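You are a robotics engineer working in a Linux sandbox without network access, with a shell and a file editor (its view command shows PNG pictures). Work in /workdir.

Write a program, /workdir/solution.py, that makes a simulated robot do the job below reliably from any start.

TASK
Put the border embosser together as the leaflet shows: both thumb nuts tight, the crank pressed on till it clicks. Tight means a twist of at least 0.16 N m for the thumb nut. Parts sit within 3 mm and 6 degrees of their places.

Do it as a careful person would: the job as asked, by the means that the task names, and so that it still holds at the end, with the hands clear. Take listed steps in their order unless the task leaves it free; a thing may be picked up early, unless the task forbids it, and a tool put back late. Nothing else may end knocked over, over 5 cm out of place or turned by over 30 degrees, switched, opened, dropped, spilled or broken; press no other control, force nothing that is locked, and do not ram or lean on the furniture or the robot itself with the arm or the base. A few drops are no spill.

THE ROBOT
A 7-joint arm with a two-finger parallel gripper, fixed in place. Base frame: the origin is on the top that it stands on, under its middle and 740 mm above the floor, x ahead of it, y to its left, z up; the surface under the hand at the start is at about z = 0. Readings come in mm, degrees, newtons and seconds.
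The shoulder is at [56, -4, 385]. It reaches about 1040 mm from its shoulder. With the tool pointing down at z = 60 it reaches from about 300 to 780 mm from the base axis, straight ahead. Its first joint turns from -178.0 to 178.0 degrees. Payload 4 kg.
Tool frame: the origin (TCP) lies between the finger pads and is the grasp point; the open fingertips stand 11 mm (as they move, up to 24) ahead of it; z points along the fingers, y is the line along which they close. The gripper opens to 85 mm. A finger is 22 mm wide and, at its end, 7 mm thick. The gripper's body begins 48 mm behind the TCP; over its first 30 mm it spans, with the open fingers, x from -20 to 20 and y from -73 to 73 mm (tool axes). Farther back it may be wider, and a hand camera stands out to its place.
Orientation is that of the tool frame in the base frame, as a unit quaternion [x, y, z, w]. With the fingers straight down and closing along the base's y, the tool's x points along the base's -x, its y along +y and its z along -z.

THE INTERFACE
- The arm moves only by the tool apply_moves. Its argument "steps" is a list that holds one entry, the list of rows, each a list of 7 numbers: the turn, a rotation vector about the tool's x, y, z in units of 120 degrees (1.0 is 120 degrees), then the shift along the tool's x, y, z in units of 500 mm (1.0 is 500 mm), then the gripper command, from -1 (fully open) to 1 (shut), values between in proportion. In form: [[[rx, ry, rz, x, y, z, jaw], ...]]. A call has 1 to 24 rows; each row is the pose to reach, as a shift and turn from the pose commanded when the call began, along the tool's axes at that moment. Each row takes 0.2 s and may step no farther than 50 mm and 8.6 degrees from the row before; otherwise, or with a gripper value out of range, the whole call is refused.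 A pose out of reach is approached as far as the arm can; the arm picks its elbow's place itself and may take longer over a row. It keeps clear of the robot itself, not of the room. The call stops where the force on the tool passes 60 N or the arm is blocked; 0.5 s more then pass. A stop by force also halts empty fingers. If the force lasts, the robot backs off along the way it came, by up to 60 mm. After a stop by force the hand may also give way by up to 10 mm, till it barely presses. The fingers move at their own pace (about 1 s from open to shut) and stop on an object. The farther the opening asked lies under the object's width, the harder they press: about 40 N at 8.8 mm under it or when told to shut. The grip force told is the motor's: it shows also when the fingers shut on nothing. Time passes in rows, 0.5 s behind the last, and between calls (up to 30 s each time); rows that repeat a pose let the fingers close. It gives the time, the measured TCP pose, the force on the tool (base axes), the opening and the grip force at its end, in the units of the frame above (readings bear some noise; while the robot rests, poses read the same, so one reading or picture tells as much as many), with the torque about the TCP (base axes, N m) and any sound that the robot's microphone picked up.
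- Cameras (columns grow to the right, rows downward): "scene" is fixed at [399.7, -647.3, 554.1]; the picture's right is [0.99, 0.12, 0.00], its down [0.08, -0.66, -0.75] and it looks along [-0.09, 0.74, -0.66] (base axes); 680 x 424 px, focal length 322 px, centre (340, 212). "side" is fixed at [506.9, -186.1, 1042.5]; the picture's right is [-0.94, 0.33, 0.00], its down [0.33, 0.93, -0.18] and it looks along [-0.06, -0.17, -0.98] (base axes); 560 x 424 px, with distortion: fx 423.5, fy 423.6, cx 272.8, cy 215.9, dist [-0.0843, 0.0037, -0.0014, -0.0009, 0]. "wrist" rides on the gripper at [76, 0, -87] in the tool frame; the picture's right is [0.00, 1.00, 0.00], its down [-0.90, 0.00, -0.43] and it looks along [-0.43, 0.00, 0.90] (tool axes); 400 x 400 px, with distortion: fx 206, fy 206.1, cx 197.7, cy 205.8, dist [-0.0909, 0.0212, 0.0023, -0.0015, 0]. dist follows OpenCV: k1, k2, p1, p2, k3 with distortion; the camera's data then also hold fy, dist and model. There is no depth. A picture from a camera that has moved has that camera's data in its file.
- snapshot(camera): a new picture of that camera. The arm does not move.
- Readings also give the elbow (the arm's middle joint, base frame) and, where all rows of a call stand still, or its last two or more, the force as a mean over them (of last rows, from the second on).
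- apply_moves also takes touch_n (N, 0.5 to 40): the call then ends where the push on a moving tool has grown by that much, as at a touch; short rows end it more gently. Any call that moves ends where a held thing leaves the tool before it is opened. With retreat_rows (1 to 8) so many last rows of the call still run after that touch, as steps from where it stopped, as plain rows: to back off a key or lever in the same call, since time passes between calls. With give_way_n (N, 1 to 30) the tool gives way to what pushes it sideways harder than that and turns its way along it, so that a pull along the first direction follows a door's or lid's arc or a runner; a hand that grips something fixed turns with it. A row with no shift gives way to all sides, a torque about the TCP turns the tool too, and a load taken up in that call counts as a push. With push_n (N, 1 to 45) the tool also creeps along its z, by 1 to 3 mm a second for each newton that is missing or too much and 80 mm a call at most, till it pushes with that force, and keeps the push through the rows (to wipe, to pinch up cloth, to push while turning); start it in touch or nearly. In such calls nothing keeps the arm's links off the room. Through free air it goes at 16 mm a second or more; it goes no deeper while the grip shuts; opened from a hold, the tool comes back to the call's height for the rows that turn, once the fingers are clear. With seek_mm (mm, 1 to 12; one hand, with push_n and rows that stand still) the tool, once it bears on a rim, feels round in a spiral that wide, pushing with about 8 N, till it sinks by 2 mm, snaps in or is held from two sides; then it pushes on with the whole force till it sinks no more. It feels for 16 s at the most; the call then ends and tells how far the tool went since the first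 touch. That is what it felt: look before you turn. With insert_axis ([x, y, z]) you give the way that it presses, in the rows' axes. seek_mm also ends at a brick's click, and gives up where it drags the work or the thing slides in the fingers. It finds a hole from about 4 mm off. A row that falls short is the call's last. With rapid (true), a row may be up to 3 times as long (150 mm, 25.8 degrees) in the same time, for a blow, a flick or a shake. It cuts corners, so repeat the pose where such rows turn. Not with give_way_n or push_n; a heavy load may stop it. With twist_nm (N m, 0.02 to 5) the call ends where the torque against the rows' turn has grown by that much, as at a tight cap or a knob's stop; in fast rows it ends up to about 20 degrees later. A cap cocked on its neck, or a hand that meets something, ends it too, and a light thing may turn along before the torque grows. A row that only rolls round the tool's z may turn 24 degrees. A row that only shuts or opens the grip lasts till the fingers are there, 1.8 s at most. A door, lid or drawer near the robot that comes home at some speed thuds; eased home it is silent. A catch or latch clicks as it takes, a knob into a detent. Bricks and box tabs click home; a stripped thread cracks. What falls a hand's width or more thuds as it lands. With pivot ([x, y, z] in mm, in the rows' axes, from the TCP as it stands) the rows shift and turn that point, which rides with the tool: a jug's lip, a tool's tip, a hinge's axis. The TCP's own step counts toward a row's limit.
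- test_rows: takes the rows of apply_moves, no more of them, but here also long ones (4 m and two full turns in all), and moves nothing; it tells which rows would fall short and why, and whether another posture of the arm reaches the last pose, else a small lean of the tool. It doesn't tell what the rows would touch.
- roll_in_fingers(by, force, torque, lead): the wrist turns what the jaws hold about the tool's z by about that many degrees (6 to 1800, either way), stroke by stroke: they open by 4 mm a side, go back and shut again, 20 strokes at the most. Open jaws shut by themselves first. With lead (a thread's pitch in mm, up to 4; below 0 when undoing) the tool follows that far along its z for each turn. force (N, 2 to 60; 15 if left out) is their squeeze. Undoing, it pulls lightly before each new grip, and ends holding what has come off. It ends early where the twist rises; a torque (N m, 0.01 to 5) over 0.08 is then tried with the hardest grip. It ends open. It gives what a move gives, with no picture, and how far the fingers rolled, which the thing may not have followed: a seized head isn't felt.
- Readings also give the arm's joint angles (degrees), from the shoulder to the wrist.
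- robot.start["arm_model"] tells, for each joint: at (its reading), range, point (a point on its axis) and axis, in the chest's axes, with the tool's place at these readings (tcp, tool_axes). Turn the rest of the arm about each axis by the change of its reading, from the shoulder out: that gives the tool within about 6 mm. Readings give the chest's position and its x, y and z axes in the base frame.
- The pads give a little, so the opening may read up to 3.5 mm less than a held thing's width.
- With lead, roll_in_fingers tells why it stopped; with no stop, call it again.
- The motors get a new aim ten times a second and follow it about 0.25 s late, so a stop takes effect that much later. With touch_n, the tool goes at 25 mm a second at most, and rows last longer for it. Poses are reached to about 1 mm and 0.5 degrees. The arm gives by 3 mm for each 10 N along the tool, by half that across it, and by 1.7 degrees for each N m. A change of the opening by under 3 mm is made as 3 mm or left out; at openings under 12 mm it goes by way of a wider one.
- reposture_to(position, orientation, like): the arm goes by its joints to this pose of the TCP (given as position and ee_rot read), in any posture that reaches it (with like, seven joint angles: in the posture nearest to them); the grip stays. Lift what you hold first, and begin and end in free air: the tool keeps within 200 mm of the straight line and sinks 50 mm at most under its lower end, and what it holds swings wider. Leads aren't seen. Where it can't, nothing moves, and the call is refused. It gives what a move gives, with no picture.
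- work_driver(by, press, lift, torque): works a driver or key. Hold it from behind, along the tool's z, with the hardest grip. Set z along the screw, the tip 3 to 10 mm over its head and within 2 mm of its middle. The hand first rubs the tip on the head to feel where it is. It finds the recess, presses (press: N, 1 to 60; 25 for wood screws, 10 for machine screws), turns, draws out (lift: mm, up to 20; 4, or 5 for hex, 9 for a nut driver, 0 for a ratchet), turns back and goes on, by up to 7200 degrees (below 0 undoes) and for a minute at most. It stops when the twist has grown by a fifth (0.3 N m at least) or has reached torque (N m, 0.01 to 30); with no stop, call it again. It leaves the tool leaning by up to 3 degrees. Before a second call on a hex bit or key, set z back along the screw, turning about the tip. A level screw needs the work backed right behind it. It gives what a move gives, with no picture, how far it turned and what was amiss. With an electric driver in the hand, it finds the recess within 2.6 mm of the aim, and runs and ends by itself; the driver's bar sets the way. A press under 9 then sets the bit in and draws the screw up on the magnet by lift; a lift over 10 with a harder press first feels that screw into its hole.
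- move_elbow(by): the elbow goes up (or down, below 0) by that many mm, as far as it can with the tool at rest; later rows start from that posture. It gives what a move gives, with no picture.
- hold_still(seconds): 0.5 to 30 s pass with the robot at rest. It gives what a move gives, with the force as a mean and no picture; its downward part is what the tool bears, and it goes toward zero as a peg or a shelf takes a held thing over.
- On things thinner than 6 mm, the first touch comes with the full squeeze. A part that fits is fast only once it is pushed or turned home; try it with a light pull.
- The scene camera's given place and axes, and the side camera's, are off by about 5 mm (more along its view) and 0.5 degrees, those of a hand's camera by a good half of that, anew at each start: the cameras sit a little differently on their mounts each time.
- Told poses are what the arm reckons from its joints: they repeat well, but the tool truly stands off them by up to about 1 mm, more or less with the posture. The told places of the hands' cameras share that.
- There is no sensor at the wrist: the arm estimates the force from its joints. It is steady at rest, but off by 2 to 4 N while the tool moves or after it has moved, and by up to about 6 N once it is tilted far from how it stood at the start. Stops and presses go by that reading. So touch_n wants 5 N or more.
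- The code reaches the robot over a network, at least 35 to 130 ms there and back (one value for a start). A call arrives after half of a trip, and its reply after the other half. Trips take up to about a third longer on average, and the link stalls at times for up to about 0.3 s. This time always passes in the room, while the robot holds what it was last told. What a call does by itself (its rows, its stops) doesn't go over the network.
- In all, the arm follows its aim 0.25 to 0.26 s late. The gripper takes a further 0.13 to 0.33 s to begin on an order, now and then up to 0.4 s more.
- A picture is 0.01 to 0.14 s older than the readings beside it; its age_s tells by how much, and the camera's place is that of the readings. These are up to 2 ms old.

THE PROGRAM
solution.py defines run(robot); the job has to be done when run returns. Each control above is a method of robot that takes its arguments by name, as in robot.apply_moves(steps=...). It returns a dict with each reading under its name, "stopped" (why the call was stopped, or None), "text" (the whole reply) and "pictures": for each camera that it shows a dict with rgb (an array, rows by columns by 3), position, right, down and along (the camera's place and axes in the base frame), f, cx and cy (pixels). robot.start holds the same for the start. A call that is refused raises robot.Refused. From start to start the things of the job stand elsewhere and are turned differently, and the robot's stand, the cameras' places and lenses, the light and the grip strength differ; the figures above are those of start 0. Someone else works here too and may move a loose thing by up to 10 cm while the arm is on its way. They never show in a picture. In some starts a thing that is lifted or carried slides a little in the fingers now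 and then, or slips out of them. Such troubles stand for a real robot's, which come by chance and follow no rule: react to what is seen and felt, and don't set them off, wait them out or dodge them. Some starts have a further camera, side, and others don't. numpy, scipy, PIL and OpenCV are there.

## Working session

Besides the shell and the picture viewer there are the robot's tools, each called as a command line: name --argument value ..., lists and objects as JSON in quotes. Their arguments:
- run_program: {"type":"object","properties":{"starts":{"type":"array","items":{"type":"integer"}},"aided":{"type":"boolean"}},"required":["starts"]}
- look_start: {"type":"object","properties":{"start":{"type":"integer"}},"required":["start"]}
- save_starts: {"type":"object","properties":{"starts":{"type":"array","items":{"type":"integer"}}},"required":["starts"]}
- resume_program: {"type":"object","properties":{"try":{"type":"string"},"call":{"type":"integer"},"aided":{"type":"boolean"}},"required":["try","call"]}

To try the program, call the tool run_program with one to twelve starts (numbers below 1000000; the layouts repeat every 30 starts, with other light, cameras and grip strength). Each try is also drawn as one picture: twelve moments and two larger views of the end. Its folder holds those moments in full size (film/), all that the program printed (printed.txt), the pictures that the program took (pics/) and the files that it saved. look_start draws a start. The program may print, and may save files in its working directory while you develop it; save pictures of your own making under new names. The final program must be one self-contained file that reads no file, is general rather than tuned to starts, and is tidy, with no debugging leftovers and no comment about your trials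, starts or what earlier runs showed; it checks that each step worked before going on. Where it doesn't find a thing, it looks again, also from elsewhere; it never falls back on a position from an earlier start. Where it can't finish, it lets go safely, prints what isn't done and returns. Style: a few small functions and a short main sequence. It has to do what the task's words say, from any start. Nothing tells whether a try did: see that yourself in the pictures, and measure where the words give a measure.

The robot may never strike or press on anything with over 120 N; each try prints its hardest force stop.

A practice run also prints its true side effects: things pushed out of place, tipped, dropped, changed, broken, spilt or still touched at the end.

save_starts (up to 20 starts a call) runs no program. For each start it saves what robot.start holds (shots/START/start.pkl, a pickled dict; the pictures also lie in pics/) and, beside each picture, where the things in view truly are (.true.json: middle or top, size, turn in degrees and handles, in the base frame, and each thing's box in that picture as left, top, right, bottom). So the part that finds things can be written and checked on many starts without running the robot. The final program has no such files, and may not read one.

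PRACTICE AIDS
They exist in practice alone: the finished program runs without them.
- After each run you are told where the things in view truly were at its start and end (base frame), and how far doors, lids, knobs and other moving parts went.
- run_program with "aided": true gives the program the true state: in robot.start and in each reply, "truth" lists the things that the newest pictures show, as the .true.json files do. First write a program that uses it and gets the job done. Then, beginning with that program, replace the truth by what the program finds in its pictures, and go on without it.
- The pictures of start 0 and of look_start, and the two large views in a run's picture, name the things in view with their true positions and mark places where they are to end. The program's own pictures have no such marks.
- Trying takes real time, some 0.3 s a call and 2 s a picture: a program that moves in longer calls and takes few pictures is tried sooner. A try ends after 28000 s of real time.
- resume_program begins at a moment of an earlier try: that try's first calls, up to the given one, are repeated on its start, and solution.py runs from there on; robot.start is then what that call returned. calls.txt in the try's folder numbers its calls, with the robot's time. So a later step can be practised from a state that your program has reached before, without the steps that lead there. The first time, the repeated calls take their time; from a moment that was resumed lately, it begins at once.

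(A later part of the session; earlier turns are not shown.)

```bash
cd /workdir && ls && wc -l src/*.py
```

```text
build.sh
cal.pkl
cams.py
d1.py
d10.py
d11.py
d12.py
d13.py
d2.py
d3.py
d4.py
d5.py
d6.py
d6b.py
d7.py
d8.py
d9.py
dev.py
g1.py
g2.py
g3.py
geo.py
h1.py
l0
l1
leaf.py
lib0.py
mont.py
old
paints.pk
pics
pv.py
runs
shots
solution.py
src
start0
t1.py
t2.py
t3.py
t4.py
t5.py
tab.py
v
xlib.py
xmodel.py
  100 src/a_head.py
  163 src/b_shape.py
   79 src/c_parts.py
  268 src/d_view.py
  140 src/e_arm.py
   59 src/f_room.py
  143 src/g_table.py
  123 src/h_plan.py
 1075 total
```

```bash
cd /workdir && cat src/a_head.py src/b_shape.py src/c_parts.py
```

```text
"""Assembles the border embosser as its leaflet shows.

Parts are found by fitting their shapes to the edges in the wrist camera's pictures. A part that
lies askew or cannot be taken from straight above is first stood upright at a free place.
Lengths are in mm, angles in degrees, poses are 4 x 4 matrices.
"""
import collections
import functools
import itertools

import cv2
import numpy as np
from scipy.ndimage import maximum_filter1d
from scipy.spatial import cKDTree
from scipy.spatial.transform import Rotation

UP = np.array([0.0, 0.0, 1.0])
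MAT_COLOUR = (85, 100, 122)
PALETTE = {  # each paint's colours from shade to highlight, where the mat looks like MAT_COLOUR
    "mat": [(42, 50, 62), MAT_COLOUR, (115, 135, 162)],
    "wood": [(100, 85, 62), (208, 181, 136), (290, 255, 195)],
    "block": [(52, 41, 31), (113, 84, 58), (208, 160, 110), (270, 215, 150)],
    "teal": [(35, 54, 54), (114, 146, 138), (185, 230, 217)],
    "red": [(55, 18, 24), (115, 36, 48), (150, 80, 86), (195, 140, 142)],
    "bronze": [(46, 42, 42), (42, 30, 19), (95, 58, 28), (180, 116, 60), (235, 175, 100), (300, 260, 170)],
    "brass": [(58, 55, 38), (75, 65, 30), (150, 105, 35), (215, 172, 77), (290, 270, 160)],
    "dark": [(15, 16, 18), (47, 46, 46), (78, 76, 76)],
    "pale": [(100, 100, 100), (170, 168, 164), (300, 300, 295)],
    "steel": [(100, 98, 95), (180, 175, 170), (300, 300, 300)],
}
PAINTS = list(PALETTE)


class Failed(Exception):
    """A step did not work."""


# ---------------------------------------------------------------- poses

def pose(place=(0, 0, 0), turn=(0, 0, 0)):
    """Pose from a place and a rotation vector or matrix."""
    out = np.eye(4)
    turn = np.asarray(turn, float)
    out[:3, :3] = turn if turn.ndim == 2 else cv2.Rodrigues(np.radians(turn))[0]
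    out[:3, 3] = place
    return out


def shift(x=0, y=0, z=0):
    return pose((x, y, z))


def spin(x=0, y=0, z=0):
    return pose(turn=(x, y, z))


def inverse(frame):
    return pose(-frame[:3, :3].T @ frame[:3, 3], frame[:3, :3].T)


def apply(frame, points):
    return np.asarray(points, float) @ frame[:3, :3].T + frame[:3, 3]


def turn_of(frame):
    return Rotation.from_matrix(frame[:3, :3]).as_rotvec(degrees=True)


def unit(vector):
    return vector / (np.linalg.norm(vector, axis=-1, keepdims=True) + 1e-12)


def wrap(angle):
    return (angle + 180) % 360 - 180


def heading(vector):
    return np.degrees(np.arctan2(vector[1], vector[0]))


def tilt_of(frame):
    return np.degrees(np.arccos(np.clip(frame[2, 2], -1, 1)))


def distance(a, b):
    return np.linalg.norm(a[:3, 3] - b[:3, 3])


def axes(y, z):
    """Rotation matrix with this z axis and its y axis as near as can be to the given one."""
    z = unit(np.asarray(z, float))
    x = unit(np.cross(y, z))
    return np.column_stack([x, np.cross(z, x), z])


def downward(place, yaw):
    """Tool pose with the fingers straight down and the wrist camera looking toward yaw."""
    return pose(place, (0, 0, yaw)) @ spin(y=180)


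# ---------------------------------------------------------------- shapes

def steps(low, high, gap, least=2):
    """Middles of equal pieces, each about gap long."""
    count = int(max(least, round((high - low) / gap)))
    return low + (np.arange(count) + 0.5) * (high - low) / count


def lattice(*ranges):
    return np.stack(np.meshgrid(*ranges, indexing="ij"), -1).reshape(-1, len(ranges)).astype(float)


def ring(x, radius, z, gap):
    """Points and tangents of a level circle."""
    angle = steps(0, 2 * np.pi, gap / radius, 10)
    cos, sin, length = np.cos(angle), np.sin(angle), 2 * np.pi * radius / len(angle)
    return np.c_[x + radius * cos, radius * sin, z + 0 * cos, -sin * length, cos * length, 0 * cos]


def segment(a, b, gap):
    span = np.subtract(b, a, dtype=float)
    share = steps(0, 1, gap / np.linalg.norm(span), 1)[:, None]
    return np.c_[a + share * span, np.tile(span / len(share), (len(share), 1))]


class Box:
    def __init__(self, x, y, width, depth, bottom, top, paint=None):
        self.low = np.array([x - width / 2, y - depth / 2, bottom], float)
        self.high = np.array([x + width / 2, y + depth / 2, top], float)
        self.paint, self.profile = paint, []

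    def edges(self, gap):
        corners = sorted(set(itertools.product(*zip(self.low, self.high))))
        return np.vstack([segment(a, b, gap) for a, b in itertools.combinations(corners, 2)
                          if sum(u != v for u, v in zip(a, b)) == 1])

    def patches(self, gap):
        """Points on the surface, with outward normals as long as their patch is large."""
        out = []
        for axis, (side, end) in itertools.product(range(3), ((-1, self.low), (1, self.high))):
            points = lattice(*[[end[k]] if k == axis else steps(self.low[k], self.high[k], gap, 1) for k in range(3)])
            area = np.delete(self.high - self.low, axis).prod() / len(points)
            out.append(np.c_[points, np.tile(np.eye(3)[axis] * side * area, (len(points), 1))])
        return np.vstack(out)

    def hides(self, points, rays, skin):
        a, b = (self.low + skin - points) / rays, (self.high - skin - points) / rays
        return np.maximum(np.minimum(a, b).max(1), 0) < np.maximum(a, b).min(1)


class Round:
    """A turned piece on an upright axis at x, given by the (radius, height) corners of its flank."""

    def __init__(self, profile, paint=None, x=0.0):
        self.profile, self.paint, self.x = profile, paint, x

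    def edges(self, gap):
        return np.vstack([ring(self.x, *corner, gap) for corner in (self.profile[0], self.profile[-1])])

    def patches(self, gap):
        corners = [(0, self.profile[0][1]), *self.profile, (0, self.profile[-1][1])]
        out = []
        for a, b in zip(corners, corners[1:]):
            for r, z, dr, dz in segment(a, b, gap):
                circle = ring(self.x, r, z, gap)
                length = np.linalg.norm(circle[:, 3:], axis=1)
                out.append(np.c_[circle[:, :3], circle[:, 4] * dz, -circle[:, 3] * dz, -dr * length])
        return np.vstack(out)

    def hides(self, points, rays, skin):
        off, flat = points[:, :2] - (self.x, 0), (rays[:, :2] ** 2).sum(1)
        mid = -(off * rays[:, :2]).sum(1) / flat
        hidden = False
        for (r0, bottom), (r1, top) in zip(self.profile, self.profile[1:]):
            half = np.sqrt(np.maximum(mid ** 2 - ((off ** 2).sum(1) - (min(r0, r1) - skin) ** 2) / flat, 0))
            a, b = (bottom + skin - points[:, 2]) / rays[:, 2], (top - skin - points[:, 2]) / rays[:, 2]
            enter = np.maximum(np.maximum(mid - half, np.minimum(a, b)), 0)
            hidden = hidden | (enter < np.minimum(mid + half, np.maximum(a, b)))
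        return hidden


def cylinder(radius, bottom, top, paint=None, x=0.0):
    return Round([(radius, bottom), (radius, top)], paint, x)


def surface(piece, gap):
    return np.vstack([piece.edges(gap)[:, :3], piece.patches(gap)[:, :3]])


class Shape:
    """A solid of boxes and turned pieces, with round holes (x, radius, height) and flat marks on it."""

    def __init__(self, pieces, holes=(), marks=(), gap=2.5):
        self.pieces = pieces
        edges = [each.edges(gap) for each in (*pieces, *marks)] + [ring(*hole, gap) for hole in holes]
        self.edges = np.vstack(edges)
        self.mirrored = np.vstack([(each[:, :3] - each[:, :3].mean(0)) * (k < len(pieces) and pieces[k].paint == "steel")
                                   for k, each in enumerate(edges)])
        self.flanks = np.vstack([np.zeros((0, 6))] + [segment((each.x, *a), (each.x, *b), gap) for each in pieces
                                                      for a, b in zip(each.profile, each.profile[1:])])
        patches = [each.patches(1.8 * gap) for each in pieces]
        self.hulls = [(each.paint, each.edges(2 * gap + 5)[:, :3] if each.profile else lattice(*zip(each.low, each.high)))
                      for each in pieces]
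        self.points = np.vstack([each.edges(gap)[:, :3] for each in pieces] + [each[:, :3] for each in patches])
        self.middle = (self.points.min(0) + self.points.max(0)) / 2
        self.radius = np.linalg.norm(self.points - self.middle, axis=1).max()
        self.patches = np.vstack([np.c_[each, np.full(len(each), PAINTS.index(piece.paint) if piece.paint else -1)]
                                  for piece, each in zip(pieces, patches)])
        for x, radius, z in holes:
            off = self.patches[:, :3] - (x, 0, z)
            self.patches[(np.hypot(off[:, 0], off[:, 1]) < radius) & (abs(off[:, 2]) < 0.1), 6] = -1
        self.patches = self.patches[self.patches[:, 6] >= 0]

    def skin(self):
        """Points close together all over the surface."""
        return np.vstack([surface(each, 1.8) for each in self.pieces]).astype(np.float32)

    def hides(self, points, eye):
        """Whether the solid stands between each point and the eye (all in its own axes)."""
        rays = eye - points + 1e-9
        return np.any([piece.hides(points, rays, 0.1) for piece in self.pieces], axis=0)

    def outline(self, eye, up):
        """Points and tangents of the edges and contours that show; steel's lower edges mirror the floor."""
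        x, r, z, _, dr, dz = self.flanks.T
        cos = (r - dr / dz * (z - eye[2])) / (np.hypot(eye[0] - x, eye[1]) + 1e-6)
        lines = [self.edges[self.mirrored @ up > -1]]
        for side in (1, -1):
            angle = np.arctan2(eye[1], eye[0] - x) + side * np.arccos(np.clip(cos, -1, 1))
            c, s = np.cos(angle), np.sin(angle)
            lines.append(np.c_[x + r * c, r * s, z, dr * c, dr * s, dz][abs(cos) < 1])
        lines = np.vstack(lines)
        return lines[~self.hides(lines[:, :3], eye)]

    def faces(self, eye, up):
        """Points, seen areas and paints of the patches that show; steel is pale only where it faces up."""
        points, normals, paints = self.patches[:, :3], self.patches[:, 3:6], self.patches[:, 6].astype(int)
        area = (normals * unit(eye - points)).sum(1)
        keep = (area > 0) & ((paints != PAINTS.index("steel")) | (unit(normals) @ up > 0.8))
        keep[keep] = ~self.hides(points[keep], eye)
        return points[keep], area[keep], paints[keep]


class Thing:
    """A shape at a pose in the base frame, with the share of it that the pictures bore out."""

    def __init__(self, shape, place, share=1.0):
        self.shape, self.pose, self.share = shape, place, share

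    @property
    def middle(self):
        return apply(self.pose, self.shape.middle)

    def hides(self, points, eye):
        ray, off = points.mean(0) - eye, self.middle - eye
        miss = np.linalg.norm(off - ray * np.clip(off @ ray / (ray @ ray), 0, 1))
        if miss > self.shape.radius + np.linalg.norm(np.ptp(points, axis=0)) / 2:
            return np.zeros(len(points), bool)
        back = inverse(self.pose)
        return self.shape.hides(apply(back, points), apply(back, eye))


# ---------------------------------------------------------------- the kit

class Kind(Shape):
    """A sort of loose part: its shape, the paint it is told by and the ways it may lie and be held.

    A hold is (x, lowest z, highest z, width, turn): the line that the pads bear on, and the way they
    close, in degrees from y. The part looks the same every period degrees about z; 0 means round.
    """

    def __init__(self, name, paint, pieces, holds, holes=(), lies=((90, 0),), period=0, reversible=False, gap=2.0):
        super().__init__(pieces, holes, gap=gap)
        self.name, self.paint, self.holds, self.period = name, paint, holds, period
        self.flips = [np.eye(4)] + [shift(z=2 * self.middle[2]) @ spin(x=180)] * reversible
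        self.mark = self.patches[self.patches[:, 6] == PAINTS.index(paint), :3].mean(0)
        self.rests = [self.resting(spin(z=yaw) @ spin(y=tilt) @ spin(z=roll)) for tilt, roll in ((0, 0), *lies)
                      for yaw in range(0, 360 if tilt % 180 else period or 1, 15 if self.radius > 20 else 30)]

    def resting(self, turn):
        """Turned so, with its paint over the origin and its lowest point at z = 0."""
        return shift(*-apply(turn, self.mark)[:2], -apply(turn, self.points)[:, 2].min()) @ turn


def roller(name, paint, length, tilts):
    pieces = [cylinder(3.7, 0, 16.5, "steel"), cylinder(14.8, 16.5, 51.5, paint), cylinder(3.7, 51.5, length, "steel")]
    return Kind(name, paint, pieces, [(0, 18, 50, 30, 0)], lies=[(tilt, 0) for tilt in tilts],
                reversible=length == 68, gap=2.5)


BUSH = Kind("bush", "bronze", [cylinder(7.2, 0, 8, "bronze"), cylinder(11, 8, 16.7, "bronze")], [(0, 8, 16.5, 22, 0)],
            [(0, 4, 0), (0, 4, 16.7)], [(tilt, 0) for tilt in (30, 60, 90, 120, 150, 180)])
NUT = Kind("thumb nut", "dark", [cylinder(8, 0, 3.5, "dark"), cylinder(14, 3.5, 14, "dark")], [(0, 4, 14, 28, 0)],
           [(0, 4, 0), (0, 4, 14)], [(tilt, 0) for tilt in (20, 42, 90, 140, 180)])
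BRASS = roller("brass roller", "brass", 86, (55, 72, 90, 108))
RUBBER = roller("rubber roller", "dark", 68, (55, 72, 90))
GUIDE = Kind("strip guide", "pale",
             [Box(0, 0, 20, 12, 0, 13, "pale")] + [Box(x, 0, 8.6, 12, 13, 52, "pale") for x in (5.7, -5.7)],
             [(0, 4, 50, 20, 90), (0, 4, 50, 12, 0)], lies=[(90, 0), (90, 90), (180, 0)], period=180, gap=2.5)
SLEEVE = Kind("spacer sleeve", "steel", [cylinder(9, 0, 46.5, "steel")], [(0, 2, 44.5, 18, 0)],
              [(0, 4.1, 0), (0, 4.1, 46.5)], reversible=True)
PLATE = Kind("bridge plate", "teal", [Box(0, 0, 152, 30, 0, 8, "teal")], [(0, 0, 8, 30, 0)],
             [(x, r, z) for x, r in ((15.3, 7.4), (-15.3, 7.4), (62, 4.5), (-62, 4.5)) for z in (0, 8)],
             lies=[(0, 7), (90, 90)], period=180, reversible=True, gap=3)
CRANK = Kind("hand crank", "red",
             [cylinder(9.7, 0, 17.2, "steel"), Box(28, 0, 39.5, 10.5, 10.5, 16.5, "steel"),
              Round([(4.8, 16.5), (7, 22), (7, 41), (6, 44.5), (3, 46.3)], "red", x=41)],
             [(0, 0, 17, 20, 0), (0, 0, 17, 20, 180), *((41, 22, 41, 14, turn) for turn in range(0, 360, 90))],
             [(0, 4, 0)], [(15, 0), (90, 86), (90, 274), (76, 80), (76, 280), (90, 97), (90, 263)], period=360, gap=2.5)
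STOCK = {PLATE: 1, BRASS: 1, RUBBER: 1, CRANK: 1, GUIDE: 2, NUT: 2, BUSH: 4, SLEEVE: 2}

BASE = Shape([Box(0, 0, 164, 92, 0, 16, "teal"), Box(50, -32, 48, 16, 15.7, 16.05, "red"),
              cylinder(4, 16, 84, "steel", 62), cylinder(4, 16, 84, "steel", -62)], [(15.3, 7.6, 16), (-15.3, 7.6, 16)],
             [Box(0, y, 21.4, 13.4, 16, 16) for y in (29, -29)], gap=4)
BOARD = Shape([Box(0, -50, 700, 300, -8, 0, "mat")], gap=15)
LAID_OUT = Shape([*BOARD.pieces, Box(0, 0, 164, 92, 0, 16, "teal"), Box(0, -102, 152, 30, 10, 18, "teal")], gap=10)
BLOCKS = Shape([Box(170, 30, 32, 32, 0, 17, "block"), Box(-170, 30, 32, 32, 0, 17, "block"),
                Box(40, -102, 8, 36, 0, 10, "block"), Box(-40, -102, 8, 36, 0, 10, "block"),
                Box(22, -163, 8, 18, 0, 11, "block")])
LEAFLET = Shape([Box(0, 148.5, 420, 297, -2, 0, "pale")], gap=10)
LEAFLET_ROOM = Shape([Box(0, 200, 640, 160, 0, 270)], gap=40)
BACK_WALL = Shape([Box(0, 400, 900, 20, 0, 330)], gap=40)
ROBOT = Shape([Box(15, 46, 210, 348, 0, 100, "dark"), cylinder(125, 0, 75, "pale"), cylinder(55, 100, 450, "pale", 60),
               Box(-60, 185, 70, 70, 100, 900, "mat")], gap=20)
MAT_TOP = 8.0

Seat = collections.namedtuple("Seat", "kind place depth aside", defaults=(0, 0))
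SEATS = [  # the leaflet's order: where each part sits on the base, how deep it slides, how far aside it comes down
    Seat(BUSH, shift(-15.3, 0, 8), 8), Seat(BUSH, shift(15.3, 0, 8), 8),
    Seat(RUBBER, shift(-15.3, 0, 8.4), 16.5), Seat(BRASS, shift(15.3, 0, 8.4), 16.5, 3),
    Seat(GUIDE, shift(0, 29, 8), 8), Seat(GUIDE, shift(0, -29, 8), 8),
    Seat(SLEEVE, shift(-62, 0, 16), 68), Seat(SLEEVE, shift(62, 0, 16), 68),
    Seat(PLATE, shift(0, 0, 62.5), 32),
    Seat(BUSH, shift(-15.3, 0, 62.5), 14), Seat(BUSH, shift(15.3, 0, 62.5), 32),
    Seat(NUT, shift(-62, 0, 78.7), 5.3), Seat(NUT, shift(62, 0, 78.7), 5.3),
    Seat(CRANK, shift(15.3, 0, 79.3), 15)]
HOLDERS = [Seat(kind, shift(x, 30, 0.5), 16.5) for kind in (BRASS, RUBBER) for x in (170, -170)]
HOLDERS.append(Seat(CRANK, shift(-4, -163, 0)))
NUT_HOME, PITCH = 70.5, 1.25
```

```bash
cd /workdir && cat src/d_view.py src/e_arm.py
```

```text
# ---------------------------------------------------------------- pictures

class Camera:
    """What is learnt about a camera: its pose from the TCP and the gains that even out its colours."""

    def __init__(self, picture, origin):
        frame = self.frame(picture, origin)
        self.mount = shift(*apply(inverse(frame), picture["position"]))
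        self.gains = np.ones(3)

    @staticmethod
    def frame(picture, origin):
        return pose(origin, np.column_stack([picture[key] for key in ("right", "down", "along")]))


def colour_features(colours):
    """Warmth, greenness and brightness, each in units of its spread on one paint."""
    red, green, blue = np.moveaxis(colours, -1, 0)
    total = red + green + blue + 30
    return np.stack([(red - blue) / total / 0.04, (green - (red + blue) / 2) / total / 0.02, np.log(total) / 0.22], -1)


class View:
    """One picture, with maps of how well each pixel fits an edge or a paint."""
    RIM, WAYS = 120, 8

    def __init__(self, picture, camera, tool=None, opening=None):
        self.picture, self.camera = picture, camera
        self.frame = camera.frame(picture, picture["position"] if tool is None else tool[:3, 3])
        self.image = cv2.GaussianBlur(picture["rgb"].astype(np.float32), (0, 0), 0.7)
        self.clear = np.zeros(self.image.shape[:2], np.uint8)
        self.clear[2:-2, 2:-2] = 1
        self.others, self.maps = [], None
        if tool is not None:
            corners = [lattice(*zip(*box)) for box in hand_boxes(opening)[[0, 1, 2, 4, 5, 6]]]
            corners += [lattice((-20, 20), (side * opening * 0.4, side * 110), (-35, -50)) for side in (1, -1)]
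            self.clear[int(0.82 * len(self.clear)):] = 0
            self.clear[self.covered([apply(tool, each) for each in corners])] = 0

    @property
    def pose(self):
        return self.frame @ self.camera.mount

    def project(self, points, mount=None):
        local = apply(inverse(self.frame @ (self.camera.mount if mount is None else mount)), points)
        x, y = np.moveaxis(np.clip(local[..., :2] / np.maximum(local[..., 2:], 1), -1.6, 1.6), -1, 0)
        k1, k2, p1, p2, k3 = self.picture.get("dist", np.zeros(5))
        r = x * x + y * y
        radial = 1 + r * (k1 + r * (k2 + r * k3))
        u = x * radial + 2 * p1 * x * y + p2 * (r + 2 * x * x)
        v = y * radial + 2 * p2 * x * y + p1 * (r + 2 * y * y)
        f = self.picture["f"]
        return np.stack([f * u + self.picture["cx"], self.picture.get("fy", f) * v + self.picture["cy"]], -1)

    def covered(self, solids):
        """The pixels within the hull of any of these sets of points."""
        mask = np.zeros_like(self.clear)
        for points in solids:
            ahead = apply(inverse(self.pose), points)[:, 2] > 10
            if ahead.sum() > 2:
                cv2.fillConvexPoly(mask, cv2.convexHull(np.round(self.project(points[ahead])).astype(np.int32)), 1)
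        return mask > 0

    def at(self, image, pixels):
        rows, columns = image.shape[:2]
        return image[np.clip(np.rint(pixels[..., 1]), 0, rows - 1).astype(int),
                     np.clip(np.rint(pixels[..., 0]), 0, columns - 1).astype(int)]

    def likeness(self):
        """For each paint, how much each pixel looks like it."""
        features = colour_features(self.image * self.camera.gains).astype(np.float32)
        out = {}
        for paint, ramp in PALETTE.items():
            shades = np.vstack([np.linspace(a, b, 5) for a, b in zip(ramp, ramp[1:])])
            shades = colour_features(np.minimum(shades, 255 * self.camera.gains)).astype(np.float32)
            nearest = (features ** 2).sum(-1) + ((shades ** 2).sum(1) - 2 * features @ shades.T).min(-1)
            out[paint] = np.exp(-nearest / 4).astype(np.float16)
        return out

    def edginess(self):
        """For each way across, how much each pixel looks like an edge."""
        image = np.sqrt(cv2.GaussianBlur(self.image, (0, 0), 0.8) + 10)
        across, down = (cv2.Sobel(image, -1, *order) / 8 for order in ((1, 0), (0, 1)))
        slopes = [np.linalg.norm(across * np.cos(way) + down * np.sin(way), axis=2)
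                  for way in np.arange(self.WAYS) * np.pi / self.WAYS]
        return [(np.minimum(np.maximum(slope - 0.5 * slopes[k - self.WAYS // 2], 0) / 0.6, 1) - 0.25).astype(np.float16)
                for k, slope in enumerate(slopes)]

    def expect(self, others):
        """Makes the maps: a pixel speaks for a paint as far as the other things do not account for it."""
        self.others = others
        like = self.likeness
        mat = self.covered([apply(each.pose, BOARD.points) for each in others if each.shape is BOARD])
        backdrop = np.maximum(np.where(mat, like["mat"], like["wood"]), 0.25).astype(np.float32)
        for paint in PAINTS:
            mask = self.covered([apply(each.pose, hull) for each in others for own, hull in each.shape.hulls if own == paint])
            mask = cv2.dilate(mask.astype(np.uint8), np.ones((5, 5))) > 0
            backdrop[mask] = np.maximum(backdrop[mask], like[paint][mask])
        printed = self.covered([apply(each.pose, LEAFLET.points) for each in others if each.shape is LEAFLET])
        backdrop[printed] = np.maximum(backdrop[printed], 0.6)
        layers = np.array([like[paint] - backdrop for paint in PAINTS] + self.edginess) * self.clear
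        self.maps = np.pad((100 * layers).astype(np.int8), ((0, 0), (self.RIM, self.RIM), (self.RIM, self.RIM)))

    def cells(self, layers, pixels):
        """Flat indices into the maps."""
        _, rows, columns = self.maps.shape
        column, row = np.clip(np.rint(pixels).astype(int) + self.RIM, 0, (columns - 1, rows - 1)).T
        return (layers * rows + row) * columns + column

    def open_to(self, points):
        """Whether each point shows, as far as the hand and the other things go."""
        hidden = self.at(self.clear, self.project(points)) == 0
        for each in self.others if len(points) else ():
            hidden |= each.hides(points, self.pose[:3, 3])
        return ~hidden

    def faces(self, shape, place):
        """Points of the visible surface in the base frame, their cells in the maps and their areas."""
        points, areas, paints = shape.faces(apply(inverse(place), self.pose[:3, 3]), place[2, :3])
        points = apply(place, points)
        return points, self.cells(paints, self.project(points)), areas

    def lines(self, shape, place):
        """Model points of the visible outline, their pixels, normals in the picture and weights as areas."""
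        lines = shape.outline(apply(inverse(place), self.pose[:3, 3]), place[2, :3])
        pixels = self.project(apply(place, lines[:, :3]))
        along = self.project(apply(place, lines[:, :3] + 0.1 * lines[:, 3:])) - pixels
        scale = np.linalg.norm(apply(place, shape.middle) - self.pose[:3, 3]) / self.picture["f"]
        return lines[:, :3], pixels, unit(along[:, ::-1] * (-1, 1)), 40 * scale * np.linalg.norm(along, axis=1)

    def tally(self, shape, place, shifts):
        """How well the shape fits at each of these small shifts from the pose."""
        _, cells, areas = self.faces(shape, place)
        _, pixels, normals, lengths = self.lines(shape, place)
        ways = np.rint(np.arctan2(normals[:, 1], normals[:, 0]) * self.WAYS / np.pi).astype(int) % self.WAYS
        cells = np.r_[cells, self.cells(len(PAINTS) + ways, pixels)]
        middle = apply(place, shape.middle)
        moves = np.rint(self.project(middle + shifts) - self.project(middle)).astype(int) @ (1, self.maps.shape[2])
        moves, back = np.unique(moves, return_inverse=True)
        return (self.maps.take(moves[:, None] + cells, mode="clip") @ np.r_[areas, lengths].astype(np.float32))[back] / 100

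    def rate(self, shape, place):
        """How much of the shape's paint and outline is found, and how much of them shows."""
        points, cells, areas = self.faces(shape, place)
        areas = areas * self.open_to(points)
        points, pixels, normals, lengths = self.lines(shape, place)
        _, found, _, weights = self.match(shape, place, 1.5)
        lengths = lengths * self.open_to(apply(place, points))
        edges = weights * np.exp(-((found - pixels) ** 2).sum(1) / 0.8) - 0.2
        return np.array([self.maps.take(cells) @ areas / 100 + edges @ lengths, areas.sum() + lengths.sum()])

    def match(self, shape, place, span):
        """For each outline point, the picture's edge within span pixels of it, and a weight."""
        points, pixels, normals, _ = self.lines(shape, place)
        offsets = np.arange(-span - 1.5, span + 1.6, 0.25)
        grid = (pixels[:, None] + offsets[:, None] * normals[:, None]).astype(np.float32)
        colours = np.sqrt(np.maximum(cv2.remap(self.image, grid[..., 0], grid[..., 1], cv2.INTER_CUBIC), 0) + 10)
        slope = np.linalg.norm(colours[:, 8:] - colours[:, :-8], axis=2)
        left, mid, right, offsets = slope[:, :-4], slope[:, 2:-2], slope[:, 4:], offsets[6:-6]
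        peaks = (mid >= slope[:, 1:-3]) & (mid >= slope[:, 3:-1])
        worth = peaks * mid / (mid + 1.5) * np.exp(-0.5 * (offsets / span) ** 2)
        best = np.arange(len(points)), worth.argmax(1)
        fine = np.clip((left - right)[best] / ((left - 2 * mid + right)[best] - 1e-6) / 4, -0.25, 0.25)
        weight = peaks[best] * np.clip(mid[best] - 0.3, 0, 1) * self.open_to(apply(place, points))
        return points, pixels + (offsets[best[1]] + fine)[:, None] * normals, normals, weight


FREE, LEVEL = np.diag((0.02, 0.02, 0.2, 0.05, 0.05, 0.02)), np.diag((0.02, 0.02, 10, 30, 30, 0.02))


def refine(shape, views, place, stiffness, spans=(4, 3, 2, 1.5)):
    """Moves a pose till the shape's outline lies on the pictures' edges; stiffness weighs its shift and turn."""
    prior = place
    for span in spans:
        matches = [view.match(shape, place, span) for view in views]

        def misfit(change):
            moved = nudged(shape, place, change)
            off = np.r_[apply(moved, shape.middle) - apply(prior, shape.middle), turn_of(moved @ inverse(prior))]
            return np.concatenate([((view.project(apply(moved, points)) - found) * normals).sum(1)
                                   for view, (points, found, normals, _) in zip(views, matches)] + [stiffness @ off])
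        place = nudged(shape, place, robust_step(misfit, 6, np.concatenate([m[3] for m in matches]), span / 4))
    return place


def nudged(shape, place, change):
    """The pose shifted, and turned about the shape's middle, in base axes."""
    middle = apply(place, shape.middle)
    return pose(middle + change[:3], change[3:]) @ shift(*-middle) @ place


def robust_step(misfit, count, weights, scale):
    """Gauss-Newton step that discounts outliers; misfits beyond the weights count in full."""
    start = misfit(np.zeros(count))
    slopes = np.column_stack([(misfit(row) - start) / 0.01 for row in np.eye(count) * 0.01])
    change, trust = np.zeros(count), np.ones(len(start))
    for _ in range(5):
        trust[:len(weights)] = weights / (1 + ((start + slopes @ change)[:len(weights)] / scale) ** 2)
        change = -np.linalg.solve(slopes.T @ (slopes * trust[:, None]) + 1e-3 * np.eye(count), slopes.T @ (start * trust))
    return change


def rate(shape, views, place):
    """The evidence for the shape at this pose, as a share of what could have been seen."""
    found, shown = sum(view.rate(shape, place) for view in views)
    return found / (shown + 300)


def grid(reach, step, lifts=(0,)):
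    span = np.arange(-reach, reach + 0.1, step)
    return lattice(span, span, lifts)


def search(shape, views, places, shifts):
    """Each of the poses at its best shift, the best fitting first."""
    tallies = np.array([sum(view.tally(shape, place, shifts) for view in views) for place in places])
    return [shift(*shifts[tallies[k].argmax()]) @ places[k] for k in np.argsort(-tallies.max(1))]


def narrow_down(shape, views, place, *stages):
    """Searches on the level, stage by stage; a stage is the reach of its shifts and of its turns."""
    for reach, turn in stages:
        turns = [nudged(shape, place, (0, 0, 0, 0, 0, yaw)) for yaw in np.linspace(-turn, turn, 9)]
        place = search(shape, views, turns, grid(reach, reach / 10))[0]
    return place


def spots(views, paint, frame, xs, ys, heights, size, count):
    """The places, on a grid in the frame, where the views agree most on a blob of this paint."""
    best = []
    for height in heights:
        points = apply(frame, lattice(xs, ys, [0])) * (1, 1, 0) + (0, 0, height)
        votes, seen = np.zeros((2, len(points)), np.float32)
        for view in views:
            pixels = view.project(points)
            votes += view.maps.take(view.cells(PAINTS.index(paint), pixels)) / 100
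            seen += view.at(view.clear, pixels)
        votes = cv2.GaussianBlur((votes / (seen + 0.5)).reshape(len(xs), -1), (0, 0), size)
        peaks = np.flatnonzero(votes == cv2.dilate(votes, np.ones((9, 9))))
        best += [(votes.flat[k], points[k]) for k in peaks if votes.flat[k] > 0]
    out = []
    for _, point in sorted(best, key=lambda each: -each[0]):
        if len(out) < count and all(np.linalg.norm((point - other)[:2]) > 15 for other in out):
            out.append(point)
    return out


def calibrate(camera, views, base):
    """Finds the camera's mount together with the base's pose; the base stands level at its known height."""
    told = camera.mount
    for span in (8, 6, 4, 3, 2, 1.5):
        matches = [view.match(BASE, base, span) for view in views]

        def changed(change):
            return base @ pose((*change[:2], 0), (0, 0, change[2])), camera.mount @ pose(change[3:6], change[6:])

        def misfit(change):
            place, mount = changed(change)
            off = inverse(told) @ mount
            return np.concatenate([((view.project(apply(place, points), mount) - found) * normals).sum(1)
                                   for view, (points, found, normals, _) in zip(views, matches)]
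                                  + [0.1 * off[:3, 3], turn_of(off)])
        base, camera.mount = changed(robust_step(misfit, 9, np.concatenate([m[3] for m in matches]), span / 4))
    return base


# ---------------------------------------------------------------- the arm

SHOULDER = np.array([60.0, 0.0, 385.0])
UPPER_ARM, FOREARM, WRIST = 421.0, 314.0, 309.0
OPEN = 85.0
EYE = (76, 0, -87)
CRUISE, CARRY = 100.0, 35.0  # least heights on the way, empty and with a part


def tip_depth(opening):
    """How far the fingertips stand ahead of the TCP."""
    return min(24.0, np.sqrt(57.15 ** 2 - (opening / 2 - 5.3) ** 2) - 32.4)


def hand_boxes(opening):
    """Boxes round the fingers (the first eight), the gripper's body, the wrist and the cameras."""
    half, tip = opening / 2, tip_depth(opening)
    finger = [((-11, half, tip - 20), (11, half + 8, tip)),
              ((-12, half, tip - 40), (12, half + 15, tip - 20)),
              ((-16, half + 2, tip - 58), (16, half + 30, tip - 38)),
              ((-20, max(0, half - 14), -78), (20, max(half + 31, 58), tip - 56))]
    other = [((a[0], -b[1], a[2]), (b[0], -a[1], b[2])) for a, b in finger]
    body = [((-20, -45, -78), (20, 45, -48)), ((-40, -45, -140), (40, 45, -72)), ((-48, -48, -360), (48, 48, -125)),
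            ((35, -16, -120), (100, 16, -80)), ((-65, -20, -125), (-35, 20, -85)), ((35, -52, -155), (80, 52, -112))]
    return np.array(finger + other + body, float)


def bearing(place):
    return heading(place[:3, 3] - SHOULDER)


def elbow_for(wrist):
    """The elbow's highest place for this place of the wrist."""
    span = wrist - SHOULDER
    length = np.linalg.norm(span)
    along = (UPPER_ARM ** 2 - FOREARM ** 2 + length ** 2) / (2 * length)
    rise = unit(UP - span * span[2] / length ** 2)
    return SHOULDER + span / length * along + rise * np.sqrt(max(UPPER_ARM ** 2 - along ** 2, 0))


def roll_of(tool):
    """How far the tool is rolled from the middle of the last joint's range."""
    out = unit((apply(tool, (0, 0, -WRIST)) - SHOULDER) * (1, 1, 0))
    middle = axes(np.cross(out, UP), tool[:3, 2])
    return -heading(middle.T @ tool[:3, 0])


def reachable(tool):
    wrist = apply(tool, (0, 0, -WRIST))
    bend = unit(wrist - elbow_for(wrist)) @ tool[:3, 2]
    return (262 < np.linalg.norm(wrist - SHOULDER) < 715 and np.linalg.norm((wrist - SHOULDER)[:2]) > 200
            and bend > -0.3 and abs(roll_of(tool)) < 140)


def part_way(start, goal, share):
    """A pose on the straight way; the roll never passes through the last joint's end."""
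    roll = roll_of(goal) - roll_of(start)
    swing = turn_of(inverse(start) @ goal @ spin(z=roll))
    return pose(start[:3, 3] * (1 - share) + goal[:3, 3] * share,
                (start @ spin(*swing * share) @ spin(z=-roll * share))[:3, :3])


def between(start, goal, step=45.0, turn=8.0):
    """Poses on the straight way to the goal, no farther apart than step and turn."""
    angle = 11 * np.linalg.norm(turn_of(inverse(start) @ part_way(start, goal, 0.1)))
    count = int(np.ceil(max(1, distance(start, goal) / step, angle / turn)))
    return [part_way(start, goal, k / count) for k in range(1, count + 1)]


def thinned(poses, step, turn=8.0):
    """Rows along a chain of poses, each as long as step and turn allow."""
    fine = [each for a, b in zip(poses, poses[1:]) for each in between(a, b, step / 4, turn / 4)]
    rows = [poses[0]]
    for this, following in zip(fine, fine[1:]):
        if distance(rows[-1], following) > step or np.linalg.norm(turn_of(inverse(rows[-1]) @ following)) > turn:
            rows.append(this)
    return rows[1:] + [poses[-1]]


class Arm:
    """Moves the robot to poses in its base frame and keeps its last readings."""

    def __init__(self, robot):
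        self.robot, self.jaws = robot, OPEN
        self.read(robot.start)

    def read(self, reply):
        self.reply, self.opening = reply, reply["opening"]
        self.pose = pose(reply["position"], Rotation.from_quat(reply["ee_rot"]).as_matrix())

    @property
    def holding(self):
        return self.opening > self.jaws + 4 and self.reply["finger_force"] > 5

    @property
    def flipped(self):
        return abs(self.reply["joint angles"][4]) > 110

    def steps(self, poses):
        back = inverse(self.pose)
        grip = float(np.clip(1 - 2 * self.jaws / OPEN, -1, 1))
        return [[[*map(float, turn_of(back @ each) / 120), *map(float, (back @ each)[:3, 3] / 500), grip]
                 for each in poses]]

    def can_follow(self, poses):
        some = [poses[round(k)] for k in np.linspace(0, len(poses) - 1, min(24, len(poses)))]
        return "every row" in self.robot.test_rows(steps=self.steps(some))["text"]

    def follow(self, poses, **options):
        """Goes through the poses; tells whether nothing stopped it."""
        rows = list(poses)
        while rows:
            rows[:1] = between(self.pose, rows[0], 49, 8.5) if "twist_nm" not in options else rows[:1]
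            self.read(self.robot.apply_moves(steps=self.steps(rows[:24]), **options))
            if self.reply["stopped"]:
                return False
            rows = rows[24:]
        return True

    def move(self, goal, step=45.0, **options):
        return self.follow(between(self.pose, goal, step), **options)

    def rise(self, height, step=45.0):
        return self.move(shift(z=height) @ self.pose, step)

    def grip(self, opening):
        self.jaws = opening
        self.follow([self.pose])

    def settle(self):
        self.read(self.robot.hold_still(seconds=0.5))

    def recentre(self, tool):
        """Goes high up to this upright pose, in the plain posture: elbow up, wrist unflipped."""
        self.rise(max(0, tool[2, 3] - self.pose[2, 3]))
        self.read(self.robot.reposture_to(
            position=tool[:3, 3].tolist(), orientation=Rotation.from_matrix(tool[:3, :3]).as_quat().tolist(),
            like=[float(bearing(tool)), 25, 0, 90, 0, 65, float(roll_of(tool))]))
```

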